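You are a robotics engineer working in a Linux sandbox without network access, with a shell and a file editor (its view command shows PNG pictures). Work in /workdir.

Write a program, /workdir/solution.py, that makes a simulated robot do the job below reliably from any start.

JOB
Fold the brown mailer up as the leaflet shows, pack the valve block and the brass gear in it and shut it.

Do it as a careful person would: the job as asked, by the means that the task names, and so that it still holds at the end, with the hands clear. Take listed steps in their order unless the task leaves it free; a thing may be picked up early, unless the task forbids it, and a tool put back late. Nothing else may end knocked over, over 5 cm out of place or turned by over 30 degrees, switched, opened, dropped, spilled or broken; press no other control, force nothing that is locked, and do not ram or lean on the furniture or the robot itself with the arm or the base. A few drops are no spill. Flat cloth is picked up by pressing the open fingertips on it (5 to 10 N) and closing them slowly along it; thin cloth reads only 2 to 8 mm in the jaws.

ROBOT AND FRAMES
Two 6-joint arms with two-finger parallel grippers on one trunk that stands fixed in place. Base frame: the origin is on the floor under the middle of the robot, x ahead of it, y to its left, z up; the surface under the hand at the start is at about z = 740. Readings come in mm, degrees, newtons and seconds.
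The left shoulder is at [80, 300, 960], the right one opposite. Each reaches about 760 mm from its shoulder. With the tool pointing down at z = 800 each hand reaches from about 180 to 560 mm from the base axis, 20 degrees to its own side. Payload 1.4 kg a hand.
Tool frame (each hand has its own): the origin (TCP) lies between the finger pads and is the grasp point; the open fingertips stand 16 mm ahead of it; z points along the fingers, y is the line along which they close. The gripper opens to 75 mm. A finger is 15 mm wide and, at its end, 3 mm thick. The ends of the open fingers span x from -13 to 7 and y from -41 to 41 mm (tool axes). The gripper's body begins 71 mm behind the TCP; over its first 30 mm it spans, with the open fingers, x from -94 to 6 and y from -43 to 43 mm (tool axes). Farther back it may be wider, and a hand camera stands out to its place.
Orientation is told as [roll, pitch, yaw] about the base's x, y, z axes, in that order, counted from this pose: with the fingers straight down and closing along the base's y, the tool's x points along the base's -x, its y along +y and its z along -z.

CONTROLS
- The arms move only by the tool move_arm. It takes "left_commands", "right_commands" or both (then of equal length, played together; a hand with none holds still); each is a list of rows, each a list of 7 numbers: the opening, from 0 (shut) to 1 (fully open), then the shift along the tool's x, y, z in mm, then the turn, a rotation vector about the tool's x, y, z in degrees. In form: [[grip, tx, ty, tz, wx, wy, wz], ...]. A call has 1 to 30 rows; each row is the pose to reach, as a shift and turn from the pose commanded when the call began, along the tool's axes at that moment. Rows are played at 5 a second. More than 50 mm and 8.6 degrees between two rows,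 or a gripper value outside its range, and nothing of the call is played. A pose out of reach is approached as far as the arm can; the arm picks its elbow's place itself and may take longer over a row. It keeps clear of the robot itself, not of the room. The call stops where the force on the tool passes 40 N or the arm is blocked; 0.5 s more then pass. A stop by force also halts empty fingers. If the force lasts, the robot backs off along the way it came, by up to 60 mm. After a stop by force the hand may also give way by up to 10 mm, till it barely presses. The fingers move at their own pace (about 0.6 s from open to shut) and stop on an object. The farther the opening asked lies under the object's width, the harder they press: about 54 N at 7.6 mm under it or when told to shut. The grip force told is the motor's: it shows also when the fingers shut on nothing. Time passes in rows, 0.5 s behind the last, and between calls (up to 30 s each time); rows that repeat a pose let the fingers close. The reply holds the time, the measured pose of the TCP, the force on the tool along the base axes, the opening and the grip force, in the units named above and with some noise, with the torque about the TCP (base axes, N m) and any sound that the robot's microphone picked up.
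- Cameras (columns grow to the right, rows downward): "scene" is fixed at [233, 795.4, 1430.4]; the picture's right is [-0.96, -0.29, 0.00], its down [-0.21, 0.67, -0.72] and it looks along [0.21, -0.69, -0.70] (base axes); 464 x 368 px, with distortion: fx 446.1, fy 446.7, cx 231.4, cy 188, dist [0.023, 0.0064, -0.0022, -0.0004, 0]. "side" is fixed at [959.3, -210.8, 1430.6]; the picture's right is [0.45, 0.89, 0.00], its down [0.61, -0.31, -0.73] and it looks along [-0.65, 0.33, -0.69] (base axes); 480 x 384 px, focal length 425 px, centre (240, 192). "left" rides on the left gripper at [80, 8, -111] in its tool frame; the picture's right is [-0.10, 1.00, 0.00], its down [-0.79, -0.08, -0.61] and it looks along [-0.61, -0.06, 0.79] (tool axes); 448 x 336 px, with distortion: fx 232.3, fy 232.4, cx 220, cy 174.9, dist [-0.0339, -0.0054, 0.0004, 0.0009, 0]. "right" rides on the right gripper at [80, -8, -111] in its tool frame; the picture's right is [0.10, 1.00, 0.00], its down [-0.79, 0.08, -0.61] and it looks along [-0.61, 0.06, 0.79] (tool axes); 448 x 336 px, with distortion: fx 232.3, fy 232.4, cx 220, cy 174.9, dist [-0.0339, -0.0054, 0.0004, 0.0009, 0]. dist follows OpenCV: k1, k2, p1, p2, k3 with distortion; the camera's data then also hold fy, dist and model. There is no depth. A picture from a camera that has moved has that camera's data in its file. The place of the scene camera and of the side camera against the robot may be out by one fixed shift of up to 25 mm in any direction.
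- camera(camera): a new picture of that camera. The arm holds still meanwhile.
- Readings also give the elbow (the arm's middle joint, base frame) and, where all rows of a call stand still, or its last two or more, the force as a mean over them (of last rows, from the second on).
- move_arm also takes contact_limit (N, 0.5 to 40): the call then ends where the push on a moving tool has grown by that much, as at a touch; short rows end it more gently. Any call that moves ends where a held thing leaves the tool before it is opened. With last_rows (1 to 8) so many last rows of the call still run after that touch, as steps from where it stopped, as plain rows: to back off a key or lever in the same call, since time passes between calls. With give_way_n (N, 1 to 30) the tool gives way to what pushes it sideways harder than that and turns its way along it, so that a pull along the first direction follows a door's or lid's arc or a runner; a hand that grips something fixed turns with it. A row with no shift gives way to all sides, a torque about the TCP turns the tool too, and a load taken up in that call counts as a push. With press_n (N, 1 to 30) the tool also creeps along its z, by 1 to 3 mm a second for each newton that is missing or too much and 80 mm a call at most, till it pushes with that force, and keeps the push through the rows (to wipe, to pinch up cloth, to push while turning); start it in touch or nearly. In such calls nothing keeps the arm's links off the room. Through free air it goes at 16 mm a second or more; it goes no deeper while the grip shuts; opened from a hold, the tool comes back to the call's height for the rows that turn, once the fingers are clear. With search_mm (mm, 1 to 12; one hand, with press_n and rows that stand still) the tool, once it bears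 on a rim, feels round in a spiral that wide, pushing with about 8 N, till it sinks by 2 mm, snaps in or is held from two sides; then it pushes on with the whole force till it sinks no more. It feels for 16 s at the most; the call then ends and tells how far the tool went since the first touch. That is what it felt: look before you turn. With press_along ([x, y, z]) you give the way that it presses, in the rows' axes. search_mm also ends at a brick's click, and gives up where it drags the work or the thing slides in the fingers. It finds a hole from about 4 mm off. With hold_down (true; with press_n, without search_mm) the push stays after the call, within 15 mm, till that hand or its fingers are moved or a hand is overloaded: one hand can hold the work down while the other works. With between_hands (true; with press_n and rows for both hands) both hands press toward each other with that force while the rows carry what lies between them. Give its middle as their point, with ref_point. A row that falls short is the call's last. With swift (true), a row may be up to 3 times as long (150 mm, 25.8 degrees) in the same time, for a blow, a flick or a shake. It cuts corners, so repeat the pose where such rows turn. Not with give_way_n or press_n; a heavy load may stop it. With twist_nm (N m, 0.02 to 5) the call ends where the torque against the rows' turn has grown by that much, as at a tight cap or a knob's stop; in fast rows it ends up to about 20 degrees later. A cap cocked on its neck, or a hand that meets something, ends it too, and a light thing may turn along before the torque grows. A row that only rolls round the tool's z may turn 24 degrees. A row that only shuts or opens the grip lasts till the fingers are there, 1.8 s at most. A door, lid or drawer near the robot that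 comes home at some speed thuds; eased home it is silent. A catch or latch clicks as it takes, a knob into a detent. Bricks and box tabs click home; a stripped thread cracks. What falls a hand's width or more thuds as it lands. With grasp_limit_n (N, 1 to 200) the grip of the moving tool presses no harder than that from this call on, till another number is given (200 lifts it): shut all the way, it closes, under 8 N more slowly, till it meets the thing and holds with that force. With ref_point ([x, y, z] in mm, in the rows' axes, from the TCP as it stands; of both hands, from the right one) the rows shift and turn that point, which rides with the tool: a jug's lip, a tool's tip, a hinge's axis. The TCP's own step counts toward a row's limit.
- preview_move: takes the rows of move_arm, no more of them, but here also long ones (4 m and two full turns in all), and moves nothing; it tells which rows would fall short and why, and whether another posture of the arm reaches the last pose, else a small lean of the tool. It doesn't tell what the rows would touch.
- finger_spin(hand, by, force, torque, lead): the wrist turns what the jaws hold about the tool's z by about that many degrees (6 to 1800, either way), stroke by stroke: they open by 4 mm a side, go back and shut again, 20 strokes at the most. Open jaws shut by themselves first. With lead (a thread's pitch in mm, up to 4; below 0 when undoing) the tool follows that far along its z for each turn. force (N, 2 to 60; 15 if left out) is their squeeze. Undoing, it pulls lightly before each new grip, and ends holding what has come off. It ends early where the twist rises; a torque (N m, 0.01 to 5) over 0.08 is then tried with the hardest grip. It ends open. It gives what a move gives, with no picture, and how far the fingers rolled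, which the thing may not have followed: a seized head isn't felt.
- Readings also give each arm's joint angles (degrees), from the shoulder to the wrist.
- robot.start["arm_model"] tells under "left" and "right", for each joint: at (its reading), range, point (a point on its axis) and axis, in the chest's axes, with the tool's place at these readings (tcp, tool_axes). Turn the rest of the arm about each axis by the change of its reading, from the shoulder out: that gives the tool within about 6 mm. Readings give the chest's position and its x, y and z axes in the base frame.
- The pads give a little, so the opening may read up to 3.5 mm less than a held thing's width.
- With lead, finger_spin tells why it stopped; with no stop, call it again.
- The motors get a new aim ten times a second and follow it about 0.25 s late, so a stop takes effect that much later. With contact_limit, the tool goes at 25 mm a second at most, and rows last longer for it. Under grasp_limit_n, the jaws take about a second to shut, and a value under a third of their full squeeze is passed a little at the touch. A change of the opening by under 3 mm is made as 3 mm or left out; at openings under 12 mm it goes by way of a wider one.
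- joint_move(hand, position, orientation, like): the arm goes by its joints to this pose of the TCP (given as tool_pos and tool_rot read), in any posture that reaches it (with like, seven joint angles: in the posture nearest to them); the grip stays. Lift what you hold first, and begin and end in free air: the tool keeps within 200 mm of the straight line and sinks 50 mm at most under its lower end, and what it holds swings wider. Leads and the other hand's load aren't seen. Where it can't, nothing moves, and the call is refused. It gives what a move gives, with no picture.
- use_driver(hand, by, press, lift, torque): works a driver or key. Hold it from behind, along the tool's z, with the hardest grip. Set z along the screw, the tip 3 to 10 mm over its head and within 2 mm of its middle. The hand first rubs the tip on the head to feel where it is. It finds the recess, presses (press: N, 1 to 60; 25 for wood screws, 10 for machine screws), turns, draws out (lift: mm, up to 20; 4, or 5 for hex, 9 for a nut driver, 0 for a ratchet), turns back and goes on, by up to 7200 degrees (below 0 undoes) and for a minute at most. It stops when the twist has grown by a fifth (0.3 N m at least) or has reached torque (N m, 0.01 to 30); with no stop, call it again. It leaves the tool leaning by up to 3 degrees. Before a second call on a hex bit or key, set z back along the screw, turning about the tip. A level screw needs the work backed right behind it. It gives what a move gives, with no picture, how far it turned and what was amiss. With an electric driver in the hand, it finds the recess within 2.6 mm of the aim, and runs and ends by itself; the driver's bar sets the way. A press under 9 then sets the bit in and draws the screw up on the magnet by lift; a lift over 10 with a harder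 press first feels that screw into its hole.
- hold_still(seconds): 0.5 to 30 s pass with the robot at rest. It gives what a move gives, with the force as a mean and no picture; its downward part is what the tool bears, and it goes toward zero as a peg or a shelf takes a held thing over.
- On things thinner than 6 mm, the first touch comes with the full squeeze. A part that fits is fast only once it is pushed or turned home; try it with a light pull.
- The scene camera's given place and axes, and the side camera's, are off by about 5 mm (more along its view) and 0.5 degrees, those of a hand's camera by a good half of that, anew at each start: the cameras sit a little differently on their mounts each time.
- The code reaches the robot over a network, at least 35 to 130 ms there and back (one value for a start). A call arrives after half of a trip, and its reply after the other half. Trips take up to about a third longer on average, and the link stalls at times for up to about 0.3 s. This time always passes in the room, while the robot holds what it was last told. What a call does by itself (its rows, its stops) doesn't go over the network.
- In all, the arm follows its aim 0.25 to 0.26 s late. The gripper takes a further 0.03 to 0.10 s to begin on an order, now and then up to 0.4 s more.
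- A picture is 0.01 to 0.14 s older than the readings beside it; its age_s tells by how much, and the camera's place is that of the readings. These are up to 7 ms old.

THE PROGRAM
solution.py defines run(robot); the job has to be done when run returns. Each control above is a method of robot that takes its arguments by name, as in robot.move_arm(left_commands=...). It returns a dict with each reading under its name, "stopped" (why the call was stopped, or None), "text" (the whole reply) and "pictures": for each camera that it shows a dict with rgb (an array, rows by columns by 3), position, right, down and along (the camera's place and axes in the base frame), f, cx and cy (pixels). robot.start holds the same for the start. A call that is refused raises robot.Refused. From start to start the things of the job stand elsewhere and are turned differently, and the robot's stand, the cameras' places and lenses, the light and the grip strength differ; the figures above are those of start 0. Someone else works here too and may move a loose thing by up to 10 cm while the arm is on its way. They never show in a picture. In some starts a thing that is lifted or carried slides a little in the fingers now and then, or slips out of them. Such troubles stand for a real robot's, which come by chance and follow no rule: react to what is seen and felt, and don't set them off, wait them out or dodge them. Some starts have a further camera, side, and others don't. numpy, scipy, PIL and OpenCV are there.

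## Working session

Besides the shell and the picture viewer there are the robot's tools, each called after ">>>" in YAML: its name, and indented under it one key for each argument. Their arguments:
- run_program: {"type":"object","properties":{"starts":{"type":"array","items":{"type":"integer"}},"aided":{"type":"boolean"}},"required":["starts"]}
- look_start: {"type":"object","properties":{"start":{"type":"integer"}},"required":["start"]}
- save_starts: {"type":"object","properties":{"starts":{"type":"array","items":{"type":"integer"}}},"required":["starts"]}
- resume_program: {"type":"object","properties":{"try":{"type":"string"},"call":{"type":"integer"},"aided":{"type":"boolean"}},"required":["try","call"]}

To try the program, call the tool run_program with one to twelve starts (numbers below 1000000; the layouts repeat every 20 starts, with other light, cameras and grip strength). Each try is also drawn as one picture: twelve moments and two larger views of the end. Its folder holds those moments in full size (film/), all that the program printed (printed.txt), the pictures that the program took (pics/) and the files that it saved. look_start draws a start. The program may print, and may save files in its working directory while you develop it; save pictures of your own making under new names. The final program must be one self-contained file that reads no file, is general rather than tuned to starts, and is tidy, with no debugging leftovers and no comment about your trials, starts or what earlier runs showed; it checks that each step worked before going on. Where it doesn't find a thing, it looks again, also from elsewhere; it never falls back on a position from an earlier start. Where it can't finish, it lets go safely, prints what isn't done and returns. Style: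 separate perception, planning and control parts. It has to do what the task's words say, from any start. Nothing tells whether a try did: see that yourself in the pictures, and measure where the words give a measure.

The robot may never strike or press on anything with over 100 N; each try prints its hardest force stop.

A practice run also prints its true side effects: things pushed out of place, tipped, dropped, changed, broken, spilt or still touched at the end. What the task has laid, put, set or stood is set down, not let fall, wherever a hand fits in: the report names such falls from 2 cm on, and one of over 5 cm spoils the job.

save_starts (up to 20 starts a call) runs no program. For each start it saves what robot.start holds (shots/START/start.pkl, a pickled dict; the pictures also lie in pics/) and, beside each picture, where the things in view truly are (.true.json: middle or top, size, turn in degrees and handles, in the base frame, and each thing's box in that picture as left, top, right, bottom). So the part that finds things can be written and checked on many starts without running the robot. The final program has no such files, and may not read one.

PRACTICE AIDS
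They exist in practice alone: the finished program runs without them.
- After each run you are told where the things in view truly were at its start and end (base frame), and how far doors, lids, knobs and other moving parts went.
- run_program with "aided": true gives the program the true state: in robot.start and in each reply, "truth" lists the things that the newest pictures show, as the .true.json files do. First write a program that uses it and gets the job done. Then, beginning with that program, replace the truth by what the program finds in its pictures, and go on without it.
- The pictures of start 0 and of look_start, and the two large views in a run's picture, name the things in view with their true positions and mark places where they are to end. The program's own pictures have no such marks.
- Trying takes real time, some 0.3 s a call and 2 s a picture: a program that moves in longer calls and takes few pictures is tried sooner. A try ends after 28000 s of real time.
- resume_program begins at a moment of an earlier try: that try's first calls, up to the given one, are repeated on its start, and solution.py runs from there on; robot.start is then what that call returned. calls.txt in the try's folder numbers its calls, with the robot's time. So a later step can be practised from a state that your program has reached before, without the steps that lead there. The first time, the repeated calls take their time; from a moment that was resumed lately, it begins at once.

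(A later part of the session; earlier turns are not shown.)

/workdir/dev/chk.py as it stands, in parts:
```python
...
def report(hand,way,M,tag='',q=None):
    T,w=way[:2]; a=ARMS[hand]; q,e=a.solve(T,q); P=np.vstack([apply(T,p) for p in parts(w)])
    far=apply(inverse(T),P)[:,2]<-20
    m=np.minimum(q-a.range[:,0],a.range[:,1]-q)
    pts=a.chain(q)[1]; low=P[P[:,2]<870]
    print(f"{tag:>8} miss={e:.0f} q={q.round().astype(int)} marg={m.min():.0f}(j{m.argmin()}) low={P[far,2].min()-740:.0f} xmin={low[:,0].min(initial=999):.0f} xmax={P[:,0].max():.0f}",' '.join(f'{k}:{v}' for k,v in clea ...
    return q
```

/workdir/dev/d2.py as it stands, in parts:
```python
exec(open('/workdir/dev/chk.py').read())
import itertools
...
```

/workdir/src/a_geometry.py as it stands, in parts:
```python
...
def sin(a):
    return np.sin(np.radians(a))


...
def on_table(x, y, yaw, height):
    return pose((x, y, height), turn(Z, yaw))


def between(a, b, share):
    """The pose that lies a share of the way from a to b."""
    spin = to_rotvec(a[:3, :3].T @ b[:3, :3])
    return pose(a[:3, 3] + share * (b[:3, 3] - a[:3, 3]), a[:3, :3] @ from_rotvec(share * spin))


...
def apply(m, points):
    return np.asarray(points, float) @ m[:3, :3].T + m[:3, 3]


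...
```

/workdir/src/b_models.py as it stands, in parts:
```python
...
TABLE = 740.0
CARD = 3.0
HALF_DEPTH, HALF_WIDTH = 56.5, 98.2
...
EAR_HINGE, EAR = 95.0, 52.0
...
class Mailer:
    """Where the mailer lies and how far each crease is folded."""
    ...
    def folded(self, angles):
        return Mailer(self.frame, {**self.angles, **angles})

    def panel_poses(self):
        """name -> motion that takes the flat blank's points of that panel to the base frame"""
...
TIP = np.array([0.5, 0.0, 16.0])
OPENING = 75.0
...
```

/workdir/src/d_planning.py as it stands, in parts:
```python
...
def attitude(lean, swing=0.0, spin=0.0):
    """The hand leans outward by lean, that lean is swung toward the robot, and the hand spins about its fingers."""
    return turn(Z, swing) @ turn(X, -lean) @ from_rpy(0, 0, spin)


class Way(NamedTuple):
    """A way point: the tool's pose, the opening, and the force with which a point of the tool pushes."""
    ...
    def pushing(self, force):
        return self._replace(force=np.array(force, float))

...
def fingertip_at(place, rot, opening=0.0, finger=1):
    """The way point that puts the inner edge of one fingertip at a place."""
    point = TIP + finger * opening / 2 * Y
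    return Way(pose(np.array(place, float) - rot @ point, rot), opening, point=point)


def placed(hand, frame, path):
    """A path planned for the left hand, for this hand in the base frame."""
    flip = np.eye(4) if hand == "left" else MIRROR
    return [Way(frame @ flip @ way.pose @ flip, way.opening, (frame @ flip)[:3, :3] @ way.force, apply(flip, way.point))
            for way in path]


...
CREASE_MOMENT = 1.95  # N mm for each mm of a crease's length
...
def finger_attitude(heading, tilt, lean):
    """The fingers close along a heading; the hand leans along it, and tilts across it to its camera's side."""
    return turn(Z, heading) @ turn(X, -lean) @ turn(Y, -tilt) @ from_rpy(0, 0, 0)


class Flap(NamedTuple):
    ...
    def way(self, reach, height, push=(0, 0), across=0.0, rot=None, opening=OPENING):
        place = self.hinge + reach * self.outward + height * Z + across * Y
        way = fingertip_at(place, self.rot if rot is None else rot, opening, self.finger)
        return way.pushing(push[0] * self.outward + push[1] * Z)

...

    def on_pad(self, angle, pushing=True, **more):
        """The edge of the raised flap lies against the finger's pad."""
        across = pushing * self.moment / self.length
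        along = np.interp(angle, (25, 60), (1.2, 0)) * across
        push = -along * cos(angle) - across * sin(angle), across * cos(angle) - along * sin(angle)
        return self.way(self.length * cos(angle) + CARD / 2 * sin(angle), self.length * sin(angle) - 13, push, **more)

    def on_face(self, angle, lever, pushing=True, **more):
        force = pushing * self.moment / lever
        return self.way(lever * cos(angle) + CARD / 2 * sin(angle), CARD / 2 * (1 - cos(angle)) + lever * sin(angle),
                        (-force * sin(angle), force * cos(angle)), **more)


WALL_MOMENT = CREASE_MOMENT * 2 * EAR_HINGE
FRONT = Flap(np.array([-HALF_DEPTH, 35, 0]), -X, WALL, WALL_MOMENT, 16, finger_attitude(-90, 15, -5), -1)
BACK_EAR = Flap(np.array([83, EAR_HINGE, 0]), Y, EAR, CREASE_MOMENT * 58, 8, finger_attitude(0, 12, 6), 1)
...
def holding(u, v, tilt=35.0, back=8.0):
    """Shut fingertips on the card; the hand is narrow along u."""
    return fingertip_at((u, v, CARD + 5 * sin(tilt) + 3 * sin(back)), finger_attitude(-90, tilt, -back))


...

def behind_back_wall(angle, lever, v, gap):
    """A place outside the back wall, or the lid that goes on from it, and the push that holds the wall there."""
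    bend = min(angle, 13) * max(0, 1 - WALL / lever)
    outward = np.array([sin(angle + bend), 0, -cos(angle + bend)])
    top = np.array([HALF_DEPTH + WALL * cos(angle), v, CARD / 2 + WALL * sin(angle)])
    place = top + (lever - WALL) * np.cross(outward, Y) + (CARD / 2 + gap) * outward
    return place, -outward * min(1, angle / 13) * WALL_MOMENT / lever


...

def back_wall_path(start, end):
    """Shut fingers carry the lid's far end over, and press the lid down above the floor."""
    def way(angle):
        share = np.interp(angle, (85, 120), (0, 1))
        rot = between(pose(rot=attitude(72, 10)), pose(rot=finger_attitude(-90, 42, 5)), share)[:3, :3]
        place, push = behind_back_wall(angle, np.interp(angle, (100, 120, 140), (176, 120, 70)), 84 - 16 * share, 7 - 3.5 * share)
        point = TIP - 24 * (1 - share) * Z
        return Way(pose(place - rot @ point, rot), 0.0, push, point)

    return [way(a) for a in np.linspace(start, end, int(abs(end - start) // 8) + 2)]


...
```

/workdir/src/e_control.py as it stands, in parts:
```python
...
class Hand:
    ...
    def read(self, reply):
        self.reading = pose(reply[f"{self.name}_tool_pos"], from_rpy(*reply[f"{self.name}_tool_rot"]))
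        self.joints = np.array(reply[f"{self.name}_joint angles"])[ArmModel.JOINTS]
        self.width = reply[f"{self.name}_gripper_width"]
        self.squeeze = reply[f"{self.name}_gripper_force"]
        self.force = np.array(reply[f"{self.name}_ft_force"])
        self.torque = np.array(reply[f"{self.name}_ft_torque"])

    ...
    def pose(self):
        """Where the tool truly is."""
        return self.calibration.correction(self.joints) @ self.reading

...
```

>>> resume_program:
  try: "037_start17"
  call: 97
  aided: true

```text
start 17: the program ran to its end; ended at 213 s after 30 calls; force stops 0; side effects: mailer is still touched; picture: runs/040_start17/film.png
truly, at the start (base frame, mm): brown mailer middle [379.0, 4.0, 741.0], turned -98.0 degrees; valve block middle [484.0, 325.0, 748.0], turned -75.0 degrees; brown mailer inside top [383.0, 3.0, 743.0], turned -98.0 degrees; brass gear middle [558.0, -288.0, 748.0], turned 89.0 degrees; brown mailer right inner wall middle [351.0, -194.0, 741.0], turned to 0.0 degrees (shut 90.0, open 0.0); brown mailer left inner wall middle [406.0, 201.0, 741.0], turned to 0.0 degrees (shut 90.0, open 0.0); brown mailer right wall top middle [356.0, -160.0, 741.0], turned to 0.0 degrees (shut 90.0, open 0.0); brown mailer left wall top middle [402.0, 167.0, 741.0], turned to 0.0 degrees (shut 90.0, open 0.0); brown mailer right outer wall middle [360.0, -125.0, 741.0], turned to -0.0 degrees (shut 90.0, open 0.0); brown mailer right front ear middle [276.0, -103.0, 741.0], turned to -0.0 degrees (shut 90.0, open 0.0); brown mailer left front ear middle [310.0, 135.0, 741.0], turned to -0.0 degrees (shut 90.0, open 0.0)
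truly, at the end (base frame, mm): brown mailer middle [368.0, 0.0, 741.0], turned -91.0 degrees; valve block middle [484.0, 325.0, 748.0], turned -75.0 degrees; brown mailer inside top [372.0, 0.0, 743.0], turned -91.0 degrees; brass gear middle [558.0, -288.0, 748.0], turned 89.0 degrees; brown mailer back wall middle [449.0, -1.0, 761.0], turned to 38.6 degrees (shut 90.0, open 0.0); brown mailer front wall middle [311.0, 1.0, 773.0], turned to 90.1 degrees (shut 90.0, open 0.0); brown mailer right outer wall middle [366.0, -130.0, 742.0], turned to 0.0 degrees (shut 90.0, open 0.0); brown mailer right back ear middle [446.0, -121.0, 760.0], turned to 0.0 degrees (shut 90.0, open 0.0); brown mailer left front ear middle [297.0, 115.0, 772.0], turned to -38.7 degrees (shut 90.0, open 0.0); brown mailer right front ear middle [294.0, -114.0, 772.0], turned to -38.7 degrees (shut 90.0, open 0.0); brown mailer right wall top middle [366.0, -165.0, 742.0], turned to 0.2 degrees (shut 90.0, open 0.0); brown mailer lid middle [516.0, -2.0, 815.0], turned to 0.1 degrees (shut 90.0, open 0.0); brown mailer left outer wall middle [369.0, 130.0, 741.0], turned to 0.0 degrees (shut 90.0, open 0.0); brown mailer right lid wing middle [515.0, -112.0, 815.0], turned to 0.0 degrees (shut 90.0, open 0.0); brown mailer left back ear middle [442.0, 116.0, 769.0], turned to 27.1 degrees (shut 90.0, open 0.0); brown mailer right inner wall middle [365.0, -199.0, 742.0], turned to 0.0 degrees (shut 90.0, open 0.0)
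truly, parts that move: brown mailer right inner wall turns from 90 (shut) to 0 (open) degrees: 0 at the start, 0 to 0 on the way, 0 at the end; brown mailer left inner wall turns from 90 (shut) to 0 (open) degrees: 0 at the start, 0 to 0 on the way, 0 at the end; brown mailer right wall top turns from 90 (shut) to 0 (open) degrees: 0 at the start, 0 to 0.2 on the way, 0.2 at the end; brown mailer left wall top turns from 90 (shut) to 0 (open) degrees: 0 at the start, 0 to 0.2 on the way, 0.2 at the end; brown mailer right outer wall turns from 90 (shut) to 0 (open) degrees: -0 at the start, -0 to -0 on the way, 0 at the end; brown mailer right front ear turns from 90 (shut) to 0 (open) degrees: -0 at the start, -78.9 to -0 on the way, -38.7 at the end; brown mailer left front ear turns from 90 (shut) to 0 (open) degrees: -0 at the start, -78.9 to -0 on the way, -38.7 at the end; brown mailer left outer wall turns from 90 (shut) to 0 (open) degrees: 0 at the start, 0 to 0.1 on the way, 0 at the end
#102 367.4 -0.6 y-0.3 t0 B=39 lbe=27
#102 hold r tip=18.3 -17.6 -0.2 err=-3.7 -2.6 -4.6 P=-1.0 2.3 -24.8 |F|=26 w=0/39 | 367.4 -0.6 y-0.3 t0 B=39 lbe=27
#104 9 l tip=-116.0 39.2 3.4 err=3.2 4.2 0.4 P=10.3 -0.9 0.2 |F|=10 w=75/0 | 367.4 -0.6 y-0.3 t0 B=39 lbe=27
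#104  r tip=12.6 -17.9 -1.7 err=-9.4 -2.9 -6.0 P=-10.9 2.6 -24.2 |F|=28 w=0/39 | 367.4 -0.6 y-0.3 t0 B=39 lbe=27
#105  l tip=-91.7 40.4 52.9 err=3.4 5.4 1.5 P=11.6 -1.9 -5.0 |F|=12 w=75/1 | 367.4 -0.6 y-0.3 t0 F=53 B=39 lbe=27
#105  r tip=11.5 -18.5 -3.7 err=-10.5 -3.5 -8.0 P=-8.4 3.5 -22.8 |F|=26 w=0/40 | 367.4 -0.6 y-0.3 t0 F=53 B=39 lbe=27
#112 367.4 -0.4 y-0.3 t0 F=19 B=39 lbe=27
SAVED s5 112
#114 50 l tip=-97.8 37.3 36.1 err=0.1 2.3 1.1 P=3.3 1.7 3.5 |F|=5 w=70/2 | 367.4 -0.4 y-0.3 t0 F=46 B=39 lbe=27
#115 80 l tip=-60.1 35.4 50.9 err=8.7 0.4 2.2 P=1.6 2.5 2.0 |F|=4 w=42/2 | 367.8 -0.2 y-0.6 t0 F=85 B=39 lbe=27
#116 100 l tip=-34.5 35.7 53.5 err=15.2 -2.3 4.5 P=7.1 -2.2 -1.0 |F|=7 w=22/2 | 367.8 0.0 y-0.7 t0 F=115 B=39 lbe=27
#117 120 l tip=-19.5 42.0 47.8 err=14.3 -2.0 4.0 P=5.9 -1.6 -4.7 |F|=6 w=22/1 | 367.8 0.0 y-0.7 t0 F=132 B=39 lbe=27
#118 130 l tip=-15.1 43.5 43.5 err=11.7 -3.5 4.3 P=6.8 -0.8 -6.5 |F|=9 w=22/1 | 367.8 0.0 y-0.7 t0 F=137 B=39 lfe=-4 lbe=27 rfe=-4
#119 140 l tip=-12.0 43.5 38.9 err=8.6 -6.5 5.4 P=5.2 -0.2 -11.1 |F|=12 w=22/1 | 367.8 0.0 y-0.7 t0 F=142 B=39 lfe=-14 lbe=27 rfe=-14
#120 150 l tip=-9.1 43.7 33.2 err=6.6 -6.3 6.4 P=6.3 -4.7 -18.0 |F|=19 w=22/1 | 367.8 0.0 y-0.7 t0 F=148 B=39 lfe=-29 lbe=27 rfe=-29
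#121 160 l tip=-5.2 42.9 24.0 err=6.7 -7.1 4.6 P=3.8 -2.2 -12.6 |F|=13 w=22/0 | 367.8 0.0 y-0.7 t0 F=159 B=39 lfe=-70 lbe=27 rfe=-70
#122 168 l tip=-5.4 40.8 20.1 err=4.4 -9.2 7.1 P=5.9 -6.4 -23.2 |F|=27 w=22/0 | 367.8 0.0 y-0.7 t0 F=162 B=39 lfe=-79 lbe=27 rfe=-79
#124  l tip=-5.4 40.8 20.1 err=4.4 -9.2 7.1 P=5.9 -6.4 -23.2 |F|=27 w=22/0 | 367.8 0.0 y-0.7 t0 F=162 B=39 lfe=-79 lbe=27 rfe=-79
#127  l tip=-66.2 51.0 111.5 err=6.0 -4.0 2.3 P=1.5 0.2 1.9 |F|=3 w=36/0 | 367.8 0.0 y-0.7 t0 F=90 B=39 lfe=-39 lbe=27 rfe=-39
```

```bash
cd /workdir
python3 - <<'EOF'
s=open('src/d_planning.py').read()
s=s.replace("self.length * sin(angle) - 13, push","self.length * sin(angle) - 16, push")
s=s.replace("WALL, WALL_MOMENT, 16, finger","WALL, WALL_MOMENT, 11, finger")
s=s.replace("""    def on_face(self, angle, lever, pushing=True, **more):
        force = pushing * self.moment / lever
""","""    def on_face(self, angle, lever, moment, **more):
        force = moment / lever
""").replace("def on_pad(self, angle, pushing=True, **more)","def on_pad(self, angle, **more)").replace("across = pushing * self.moment / self.length","across = self.moment / self.length")
s=s.replace("""def behind_back_wall(""",'''def wall_moment(angle):
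    """What it takes to hold a wall at an angle; near the floor its ears press on the side walls."""
    return np.interp(angle, (0, 13, 133, 150), (0, 1, 1, 2)) * WALL_MOMENT


def sweep(way_at, start, end, step=8):
    return [way_at(a) for a in np.linspace(start, end, int(abs(end - start) // step) + 2)]


def slack(path):
    return [way.pushing((0, 0, 0)) for way in path]


def behind_back_wall(''')
s=s.replace("-outward * min(1, angle / 13) * WALL_MOMENT / lever","-outward * wall_moment(angle) / lever")
s=s[:s.index('def back_wall_path')]+'''def at_back_wall(angle):
    """Shut fingers carry the lid's far end over, and move down to the wall for the last of the way."""
    share = np.interp(angle, (80, 115), (0, 1))
    rot = between(pose(rot=attitude(72, 10)), pose(rot=finger_attitude(-90, 42, 5)), share)[:3, :3]
    place, push = behind_back_wall(angle, np.interp(angle, (95, 115, 138), (176, 125, 66)), 84 - 20 * share, 7 - 3.5 * share)
    point = TIP - 24 * (1 - share) * Z
    return Way(pose(place - rot @ point, rot), 0.0, push, point)


def at_front_wall(angle):
    """The near finger pushes the wall over; the wall's top passes between the fingers."""
    rot = finger_attitude(-90, np.interp(angle, (40, 80), (15, 35)), -np.interp(angle, (100, 150), (5, 10)))
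    more = dict(rot=rot, across=np.interp(angle, (60, 130), (0, 12)), opening=np.interp(angle, (45, 100), (OPENING, 28)))
    return FRONT.on_pad(angle, **more) if angle < 85 else FRONT.on_face(angle, 45, 0.85 * wall_moment(angle), **more)


def at_ear(wall, wall_angle, angle):
    """Shut fingers from above on the outer face of the left ear of the front or back wall."""
    ear, toward = f"left {wall} ear", 1 if wall == "back" else -1
    panel = Mailer(np.eye(4), {wall: wall_angle, ear: angle}).panel_poses()[ear]
    inward, lever = panel[:3, 2], 38
    lean = np.interp(angle, (30, 150), (0, -22)) if wall == "back" else np.interp(angle, (0, 150), (-8, 8))
    rot = finger_attitude(-90, np.interp(angle, (60, 130), (54 if wall == "back" else 42, 38)), lean)
    place = apply(panel, (toward * (HALF_DEPTH + 32), EAR_HINGE + lever, -5.5))
    return fingertip_at(place, rot).pushing(inward * CREASE_MOMENT * 58 / lever)


def at_side(angle):
    """Up to 90 degrees the side rises as one; from there to 270 the inner wall rolls over, ending between the fingers."""
    bend = max(angle - 90, 0)
    angles = {"left outer": min(angle, 90), "left rim": min(bend, 90), "left inner": max(bend - 90, 0)}
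    panel = Mailer(np.eye(4), angles).panel_poses()["left inner"]
    lever = np.interp(angle, (200, 260), (45, 34))
    rot = finger_attitude(0, np.interp(angle, (10, 70), (12, 30)), np.interp(angle, (10, 90, 180, 250), (62, 22, 18, 0)))
    place = apply(panel, (0, 168.1 + lever, -np.interp(angle, (90, 180, 230), (5, 3, 0))))
    across = (HALF_WIDTH + CARD / 2 - place[1]) / rot[1, 1]
    opening = np.interp(angle, (90, 130), (0, 60)) if angle < 180 else min(60, across + 2)
    force = CREASE_MOMENT * 112 / (lever + np.interp(angle, (90, 105), (70, 3))) * panel[:3, 2]
    if angle > 180:
        force[1] = -np.interp(angle, (180, 240), (0, 2))
    return fingertip_at(place, rot, opening, -1).pushing(force)
'''
open('src/d_planning.py','w').write(s)
EOF
cat > dev/c1.py <<'EOF'
exec(open('/workdir/dev/chk.py').read())
F=on_table(360,0,0,TABLE); M=Mailer(F,{'back':84,'front':84}); q=None
R=lambda w,A,t,q=None,h='left': report(h,placed(h,F,[w])[0],M.folded(A),t,q)
for a in (100,115,130,152): q=R(at_back_wall(a),{'back':a,'lid':5,'front':20},f'B{a}',q)
for a in (24,90,152): q=R(at_front_wall(a),{'front':a},f'F{a}',q)
for wall in ('front','back'):
    for a in (-40,0,45,90,130,165): q=R(at_ear(wall,84,a),{f'left {wall} ear':a},f'{wall}{a}',q)
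E={'left front ear':88,'left back ear':88,'right front ear':88,'right back ear':88}
for a in (10,50,90,120,150,180,210,240,268):
    b=max(a-90,0); q=R(at_side(a),{**E,"left outer": min(a, 90), "left rim": min(b, 90), "left inner": max(b - 90, 0)},f'S{a} {at_side(a).opening:.0f}',q)
R(holding(0,55,25,0),E,'hold',None,'right'); R(holding(22,30,35,5),{'front':152},'hold',None,'right')
EOF
python3 dev/c1.py
```

```text
    B100 miss=0 q=[ 16  24 105  34  34 -25] marg=32(j4) low=151 xmin=999 xmax=485 lid:-4@A tuck:-2@A lw:-1@a
    B115 miss=0 q=[ 25  19 113  31  51 -57] marg=49(j4) low=138 xmin=358 xmax=420 lid:-2@A lw:4@A
    B130 miss=0 q=[ 25  25 117  22  51 -57] marg=49(j4) low=94 xmin=338 xmax=421 lid:-1@A
    B152 miss=0 q=[ 25  29 120  14  51 -57] marg=49(j4) low=60 xmin=321 xmax=418 back:0@a lid:-1@A
     F24 miss=0 q=[ 52  27 123  15  85 -38] marg=52(j2) low=58 xmin=207 xmax=342 front:1@A
     F90 miss=0 q=[ 38  18 132   3  66 -48] marg=43(j2) low=85 xmin=267 xmax=361 front:-0@A
    F152 miss=0 q=[ 35  25 130  -4  67 -52] marg=45(j2) low=61 xmin=295 xmax=389 front:-2@A
front-40 miss=0 q=[ 26   8 158 -13  56 -59] marg=17(j2) low=53 xmin=214 xmax=307 lfe:-4@a
  front0 miss=0 q=[ 20  10 153  -7  54 -65] marg=22(j2) low=55 xmin=237 xmax=329 lfe:1@a
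 front45 miss=0 q=[ 18  16 141   4  52 -66] marg=34(j2) low=60 xmin=272 xmax=363 lfe:-1@a
 front90 miss=0 q=[ 22  22 131  11  53 -62] marg=44(j2) low=67 xmin=295 xmax=387 lfe:1@A
front130 miss=0 q=[ 27  25 125  16  54 -56] marg=50(j2) low=71 xmin=295 xmax=394 lfe:1@A
front165 miss=0 q=[ 30  25 125  14  54 -52] marg=50(j2) low=68 xmin=281 xmax=382 lfe:2@A
 back-40 miss=0 q=[  9  41 105  22  37 -76] marg=35(j4) low=23 xmin=404 xmax=494 lbe:-4@a lw:-8@D
   back0 miss=0 q=[  7  38 112  21  37 -78] marg=35(j4) low=25 xmin=382 xmax=472 lbe:-1@A lw:-2@c
  back45 miss=0 q=[  9  31 123  11  37 -75] marg=35(j4) low=27 xmin=350 xmax=441 lbe:0@A lw:6@p
  back90 miss=0 q=[ 18  24 134  -6  49 -66] marg=41(j2) low=45 xmin=323 xmax=416 lbe:2@a
 back130 miss=0 q=[ 28  22 136 -12  65 -60] marg=39(j2) low=65 xmin=316 xmax=409 lbe:1@a
 back165 miss=0 q=[ 30  25 133 -16  67 -60] marg=42(j2) low=61 xmin=328 xmax=421 lbe:2@a lw:4@y
   S10 0 miss=0 q=[-14  46 123  13  27  -8] marg=25(j4) low=15 xmin=233 xmax=434 li:-4@A
   S50 0 miss=0 q=[  0  10 144  -5  52  20] marg=31(j2) low=108 xmin=221 xmax=413 li:0@A
   S90 0 miss=0 q=[ 27   1 137   6  87  34] marg=38(j2) low=150 xmin=355 xmax=401 li:1@A
 S120 45 miss=0 q=[ 29   4 137   4  89  35] marg=38(j2) low=131 xmin=342 xmax=401 li:-0@A
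 S150 60 miss=0 q=[ 32   9 136   0  91  37] marg=39(j2) low=110 xmin=318 xmax=401 li:0@A
 S180 58 miss=0 q=[ 35  14 136  -5  94  38] marg=39(j2) low=87 xmin=215 xmax=401 lfe:3@a lbe:4@a lo:1@a lr:6@a li:0@A
 S210 50 miss=0 q=[ 38  19 133  -2 101  38] marg=42(j2) low=76 xmin=201 xmax=401 lfe:3@a lbe:4@a lo:1@a li:-1@A
 S240 30 miss=0 q=[ 40  22 129   3 107  37] marg=46(j2) low=74 xmin=201 xmax=401 lfe:3@a lbe:3@a lo:2@a lr:3@a li:-1@A
 S268 13 miss=0 q=[ 40  22 129   5 109  36] marg=46(j2) low=74 xmin=201 xmax=401 lfe:3@a lbe:3@a lo:2@a lr:1@A li:-0@A
    hold miss=0 q=[ 35  34 115  16  70 -53] marg=60(j2) low=51 xmin=315 xmax=405 floor:-0@a rfe:5@p rbe:5@p
    hold miss=0 q=[ 33  35 118   3  64 -52] marg=57(j2) low=45 xmin=326 xmax=421 floor:-0@a lid:1@y rw:2@y
```

```bash
cd /workdir; ls; ls src dev; wc -l src/*.py
```

```text
dev
pics
runs
shots
solution.py
src
start0
dev:
an1.py
an2.py
an3.py
an4.py
base.py
blank.png
build.sh
c1.py
calib.pkl
chk.py
d1.py
d2.py
dbg.py
e1.py
e2.py
e3.py
e4.py
e5.py
e6.py
e7.py
fit0.py
geo.py
m_scene0.png
m_scene1.png
m_side.png
m_side0.png
m_side1.png
mont.py
s0_left.png
s0_right.png
s0_scene.png
s0_side.png
sum.py
t.png
x1.py
x2.py
x3.py
x4.py
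x5.py
x6.py
x7.py
x8.py
x9.py

src:
a_geometry.py
b_models.py
c_perception.py
d_planning.py
e_control.py
f_job.py
  109 src/a_geometry.py
  168 src/b_models.py
  153 src/c_perception.py
  218 src/d_planning.py
  140 src/e_control.py
   69 src/f_job.py
  857 total
```

```bash
cd /workdir; cat src/a_geometry.py src/b_models.py
```

```text
"""Fold a roll-end mailer, pack a valve block and a brass gear in it and shut it."""
from typing import NamedTuple

import cv2
import numpy as np
from scipy.optimize import least_squares
from scipy.spatial.transform import Rotation

# ======================================================================
# Geometry: poses are 4 x 4 matrices; lengths are in mm, angles in degrees
# ======================================================================

HANDS = ("left", "right")
SIDE = {"left": 1, "right": -1}
OTHER = {"left": "right", "right": "left"}
X, Y, Z = np.eye(3)
POINTING_DOWN = np.diag([-1.0, 1.0, -1.0])


def cos(a):
    return np.cos(np.radians(a))


def sin(a):
    return np.sin(np.radians(a))


def unit(v):
    v = np.asarray(v, float)
    return v / np.maximum(np.linalg.norm(v, axis=-1, keepdims=True), 1e-9)


def turn(axis, angle):
    """Rotation matrix about a unit axis."""
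    x, y, z = axis
    k = np.array([[0, -z, y], [z, 0, -x], [-y, x, 0]])
    return np.eye(3) + sin(angle) * k + (1 - cos(angle)) * k @ k


def from_rotvec(v):
    angle = np.linalg.norm(v)
    return turn(np.asarray(v) / angle, angle) if angle > 1e-9 else np.eye(3)


def to_rotvec(rot):
    return Rotation.from_matrix(rot).as_rotvec(degrees=True)


def from_rpy(roll, pitch, yaw):
    return turn(Z, yaw) @ turn(Y, pitch) @ turn(X, roll) @ POINTING_DOWN


def to_rpy(rot):
    return Rotation.from_matrix(rot @ POINTING_DOWN).as_euler("xyz", degrees=True)


def pose(position=(0, 0, 0), rot=None):
    m = np.eye(4)
    m[:3, 3] = position
    if rot is not None:
        m[:3, :3] = rot
    return m


def pose_about(point, rot):
    """The motion that turns by rot about a point."""
    return pose(point - rot @ point, rot)


def small_motion(x):
    """A pose from a shift and a rotation vector."""
    return pose(x[:3], from_rotvec(x[3:]))


def motion_vector(m):
    return np.r_[m[:3, 3], to_rotvec(m[:3, :3])]


def on_table(x, y, yaw, height):
    return pose((x, y, height), turn(Z, yaw))


def between(a, b, share):
    """The pose that lies a share of the way from a to b."""
    spin = to_rotvec(a[:3, :3].T @ b[:3, :3])
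    return pose(a[:3, 3] + share * (b[:3, 3] - a[:3, 3]), a[:3, :3] @ from_rotvec(share * spin))


def inverse(m):
    return pose(-m[:3, :3].T @ m[:3, 3], m[:3, :3].T)


def apply(m, points):
    return np.asarray(points, float) @ m[:3, :3].T + m[:3, 3]


def nearest_rotation(m):
    u, _, vt = np.linalg.svd(m)
    return u @ vt


def yaw_of(m):
    return np.degrees(np.arctan2(m[1, 0], m[0, 0]))


def wrap(angle, period=360.0):
    return (angle + period / 2) % period - period / 2


# ======================================================================
# Models of the mailer and of the robot
# ======================================================================
# The mailer's frame lies in the middle of its floor panel, on the table:
# u (x) points to the lid, v (y) to the left, z up.

TABLE = 740.0
CARD = 3.0
HALF_DEPTH, HALF_WIDTH = 56.5, 98.2
WALL = 62.7
EAR_HINGE, EAR = 95.0, 52.0
LID, HALF_LID, TUCK = 109.8, 86.7, 58.0
WALL_TOP, INNER_WALL = 6.7, 60.0
SIDE_REACH = HALF_WIDTH + WALL + 0.5 + WALL_TOP + INNER_WALL


def _mirrored(half):
    return half + [(u, -v) for u, v in reversed(half)]


def _blank():
    """name -> (parent, point on the crease, crease axis, outline in the flat blank)"""
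    d, top = HALF_DEPTH, HALF_DEPTH + WALL
    notch = [(-top, 10), (-top + 7, 7), (-top + 10, 0.1)]
    panels = {
        "floor": (None, None, None, _mirrored([(-d, HALF_WIDTH), (d, HALF_WIDTH)])),
        "front": ("floor", (-d, 0), Y, _mirrored(notch[::-1] + [(-top, 95), (-d, 95)])),
        "back": ("floor", (d, 0), -Y, _mirrored([(d, 95), (top, 95)])),
        "lid": ("back", (top, 0), -Y, _mirrored([(top, HALF_LID), (229, HALF_LID)])),
        "tuck": ("lid", (229, 0), -Y, _mirrored([(229, 82), (269, 82), (277, 79), (283, 73), (286, 64)])),
    }
    ear = [(59.5, 95), (59.5, 147), (102, 147), (116.5, 123), (117.5, 95)]
    wing = [(121, HALF_LID), (124, 100), (135, 116), (149, 129), (169, 141), (204, 141), (222, HALF_LID)]
    outer = [(-57.5, HALF_WIDTH), (-57.5, 161.4), (57.5, 161.4), (57.5, HALF_WIDTH)]
    rim = [(-54.5, 161.4), (-54.5, 168.1), (54.5, 168.1), (54.5, 161.4)]
    edge = [(52, 228), (40.5, 228), (38, 231), (22, 231), (19.5, 228)]
    inner = [(-54.5, 168.1), (54.5, 168.1)] + edge + [(-u, v) for u, v in reversed(edge)]
    for hand, s in SIDE.items():
        for name, parent, hinge, outline in (
                ("front ear", "front", EAR_HINGE, [(-u, v) for u, v in ear]),
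                ("back ear", "back", EAR_HINGE, ear),
                ("wing", "lid", HALF_LID, wing),
                ("outer", "floor", HALF_WIDTH, outer),
                ("rim", f"{hand} outer", 161.4, rim),
                ("inner", f"{hand} rim", 168.1, inner)):
            panels[f"{hand} {name}"] = (parent, (0, s * hinge), s * X, [(u, s * v) for u, v in outline])
    return panels


PANELS = _blank()
CREASES = [name for name in PANELS if name != "floor"]
OUTLINES = {name: np.array([(u, v, CARD / 2) for u, v in p[3]]) for name, p in PANELS.items()}


class Mailer:
    """Where the mailer lies and how far each crease is folded."""

    def __init__(self, frame, angles=None):
        self.frame = frame
        self.angles = dict.fromkeys(CREASES, 0.0)
        self.angles.update(angles or {})

    def folded(self, angles):
        return Mailer(self.frame, {**self.angles, **angles})

    def panel_poses(self):
        """name -> motion that takes the flat blank's points of that panel to the base frame"""
        poses = {"floor": self.frame}
        for name in CREASES:
            parent, point, axis, _ = PANELS[name]
            poses[name] = poses[parent] @ pose_about(np.array([*point, CARD / 2]), turn(axis, self.angles[name]))
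        return poses


class ArmModel:
    """Forward and inverse kinematics of one arm."""

    JOINTS = [0, 1, 3, 4, 5, 6]
    STIFFNESS = np.array([200, 190, 200, 14.5, 14.5, 6.5])  # N m / rad, motors and links together
    DRAG = np.array([0.6, 1.6, 1.3, 0.22, 0.22, 0.08])  # N m of friction
    FRICTION = np.array([0.05, 0.22, 0.16, 0.6, 0.65, 0.55])  # degrees by which a moving joint trails

    def __init__(self, model, chest):
        self.at, self.range, points, axes = (np.array(model[k], float)[self.JOINTS]
                                             for k in ("at", "range", "point", "axis"))
        self.points, self.axes = points + chest, unit(axes)
        self.tool = pose(np.add(model["tcp"], chest), nearest_rotation(np.array(model["tool_axes"]).T))

    def chain(self, joints):
        """The tool's pose and each joint's point and axis."""
        m, points, axes = np.eye(4), [], []
        for point, axis, angle in zip(self.points, self.axes, joints - self.at):
            points.append(apply(m, point))
            axes.append(m[:3, :3] @ axis)
            m = m @ pose_about(point, turn(axis, angle))
        return m @ self.tool, np.array(points), np.array(axes)

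    def deflection(self, joints, point, force):
        """By how much the joints must be told to go further, so that a point pushes with a force."""
        _, points, axes = self.chain(joints)
        return np.degrees(np.cross(axes, (point - points) / 1000) @ force / self.STIFFNESS)

    def links(self, joints):
        """Convex pieces that hold the arm's links and its camera."""
        tool, points, _ = self.chain(joints)
        stick = [apply(tool, _cuboid((-20, 100), (-22, 22), (-140, -105)))]
        ball = 42 * np.vstack([np.eye(3), -np.eye(3), _cuboid(*[(-0.65, 0.65)] * 3)])
        return stick + [np.vstack([a + ball, b + ball]) for a, b in zip(points[1:], points[2:])]

    def solve(self, goal, joints=None):
        """Joint angles for a tool pose, and by how much they miss it."""
        joints = self.at.copy() if joints is None else np.array(joints, float)
        for _ in range(40):
            tool, points, axes = self.chain(joints)
            error = np.r_[goal[:3, 3] - tool[:3, 3], 200 * np.radians(to_rotvec(goal[:3, :3] @ tool[:3, :3].T))]
            if np.linalg.norm(error) < 0.05:
                break
            jac = np.vstack([np.cross(axes, tool[:3, 3] - points).T, 200 * axes.T])
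            step = np.degrees(np.linalg.solve(jac.T @ jac + 25 * np.eye(6), jac.T @ error))
            joints = np.clip(joints + step * min(1.0, 25 / np.abs(step).max()), *self.range.T)
        return joints, np.linalg.norm(error)


class Calibration:
    """How an arm and its camera truly stand against what the motors read."""

    SPREAD = np.array([0.6, 0.5, 0.6, 0.8, 1.1, 1.0, 2.0, 2.0, 2.0, 0.3, 0.3, 0.3])
    SAG = np.array([0, 0, 0.004, 0.005, 0.002, 0])
    WEIGHT_AT = np.array([-30.0, 0, -110])

    def __init__(self, model, errors=np.zeros(12)):
        """errors: six joint offsets, then the camera's shift and turn on its mount"""
        self.model, self.errors = model, errors

    def offsets(self, joints):
        """True joint angles less those read."""
        tool, points, axes = self.model.chain(joints)
        return self.errors[:6] + self.SAG * (np.cross(apply(tool, self.WEIGHT_AT) - points, -Z) * axes).sum(1)

    def correction(self, joints):
        """The motion from the tool's pose as read to its true pose."""
        return self.model.chain(joints + self.offsets(joints))[0] @ inverse(self.model.chain(joints)[0])

    def camera(self, joints, reported):
        return self.correction(joints) @ reported @ small_motion(self.errors[6:])


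def _cuboid(x, y, z):
    return np.array([(a, b, c) for a in x for b in y for c in z], float)


# Sections through a finger: z in the tool's frame, x of its sloping back, thickness.
FINGER = [(16, -5, 3), (-10, -26, 6), (-37, -50, 17), (-58, -90, 28), (-71, -90, 29)]
TIP = np.array([0.5, 0.0, 16.0])
OPENING = 75.0
CAMERA_AT, CAMERA_ALONG = np.array([80.0, 0, -111]), np.array([-0.61, 0, 0.79])


def hand_parts(width):
    """Convex pieces of a hand in its tool frame."""
    parts = []
    for s in (1, -1):
        sections = [_cuboid((back, 6), (s * width / 2, s * (width / 2 + thick)), (z,)) for z, back, thick in FINGER]
        parts += [np.vstack(pair) for pair in zip(sections, sections[1:])]
    return parts + [_cuboid((-90, 6), (-30, 30), (-71, -61)), _cuboid((-94, 6), (-45, 45), (-101, -71)),
                    _cuboid((-73, -13), (-30, 30), (-200, -101))]
```

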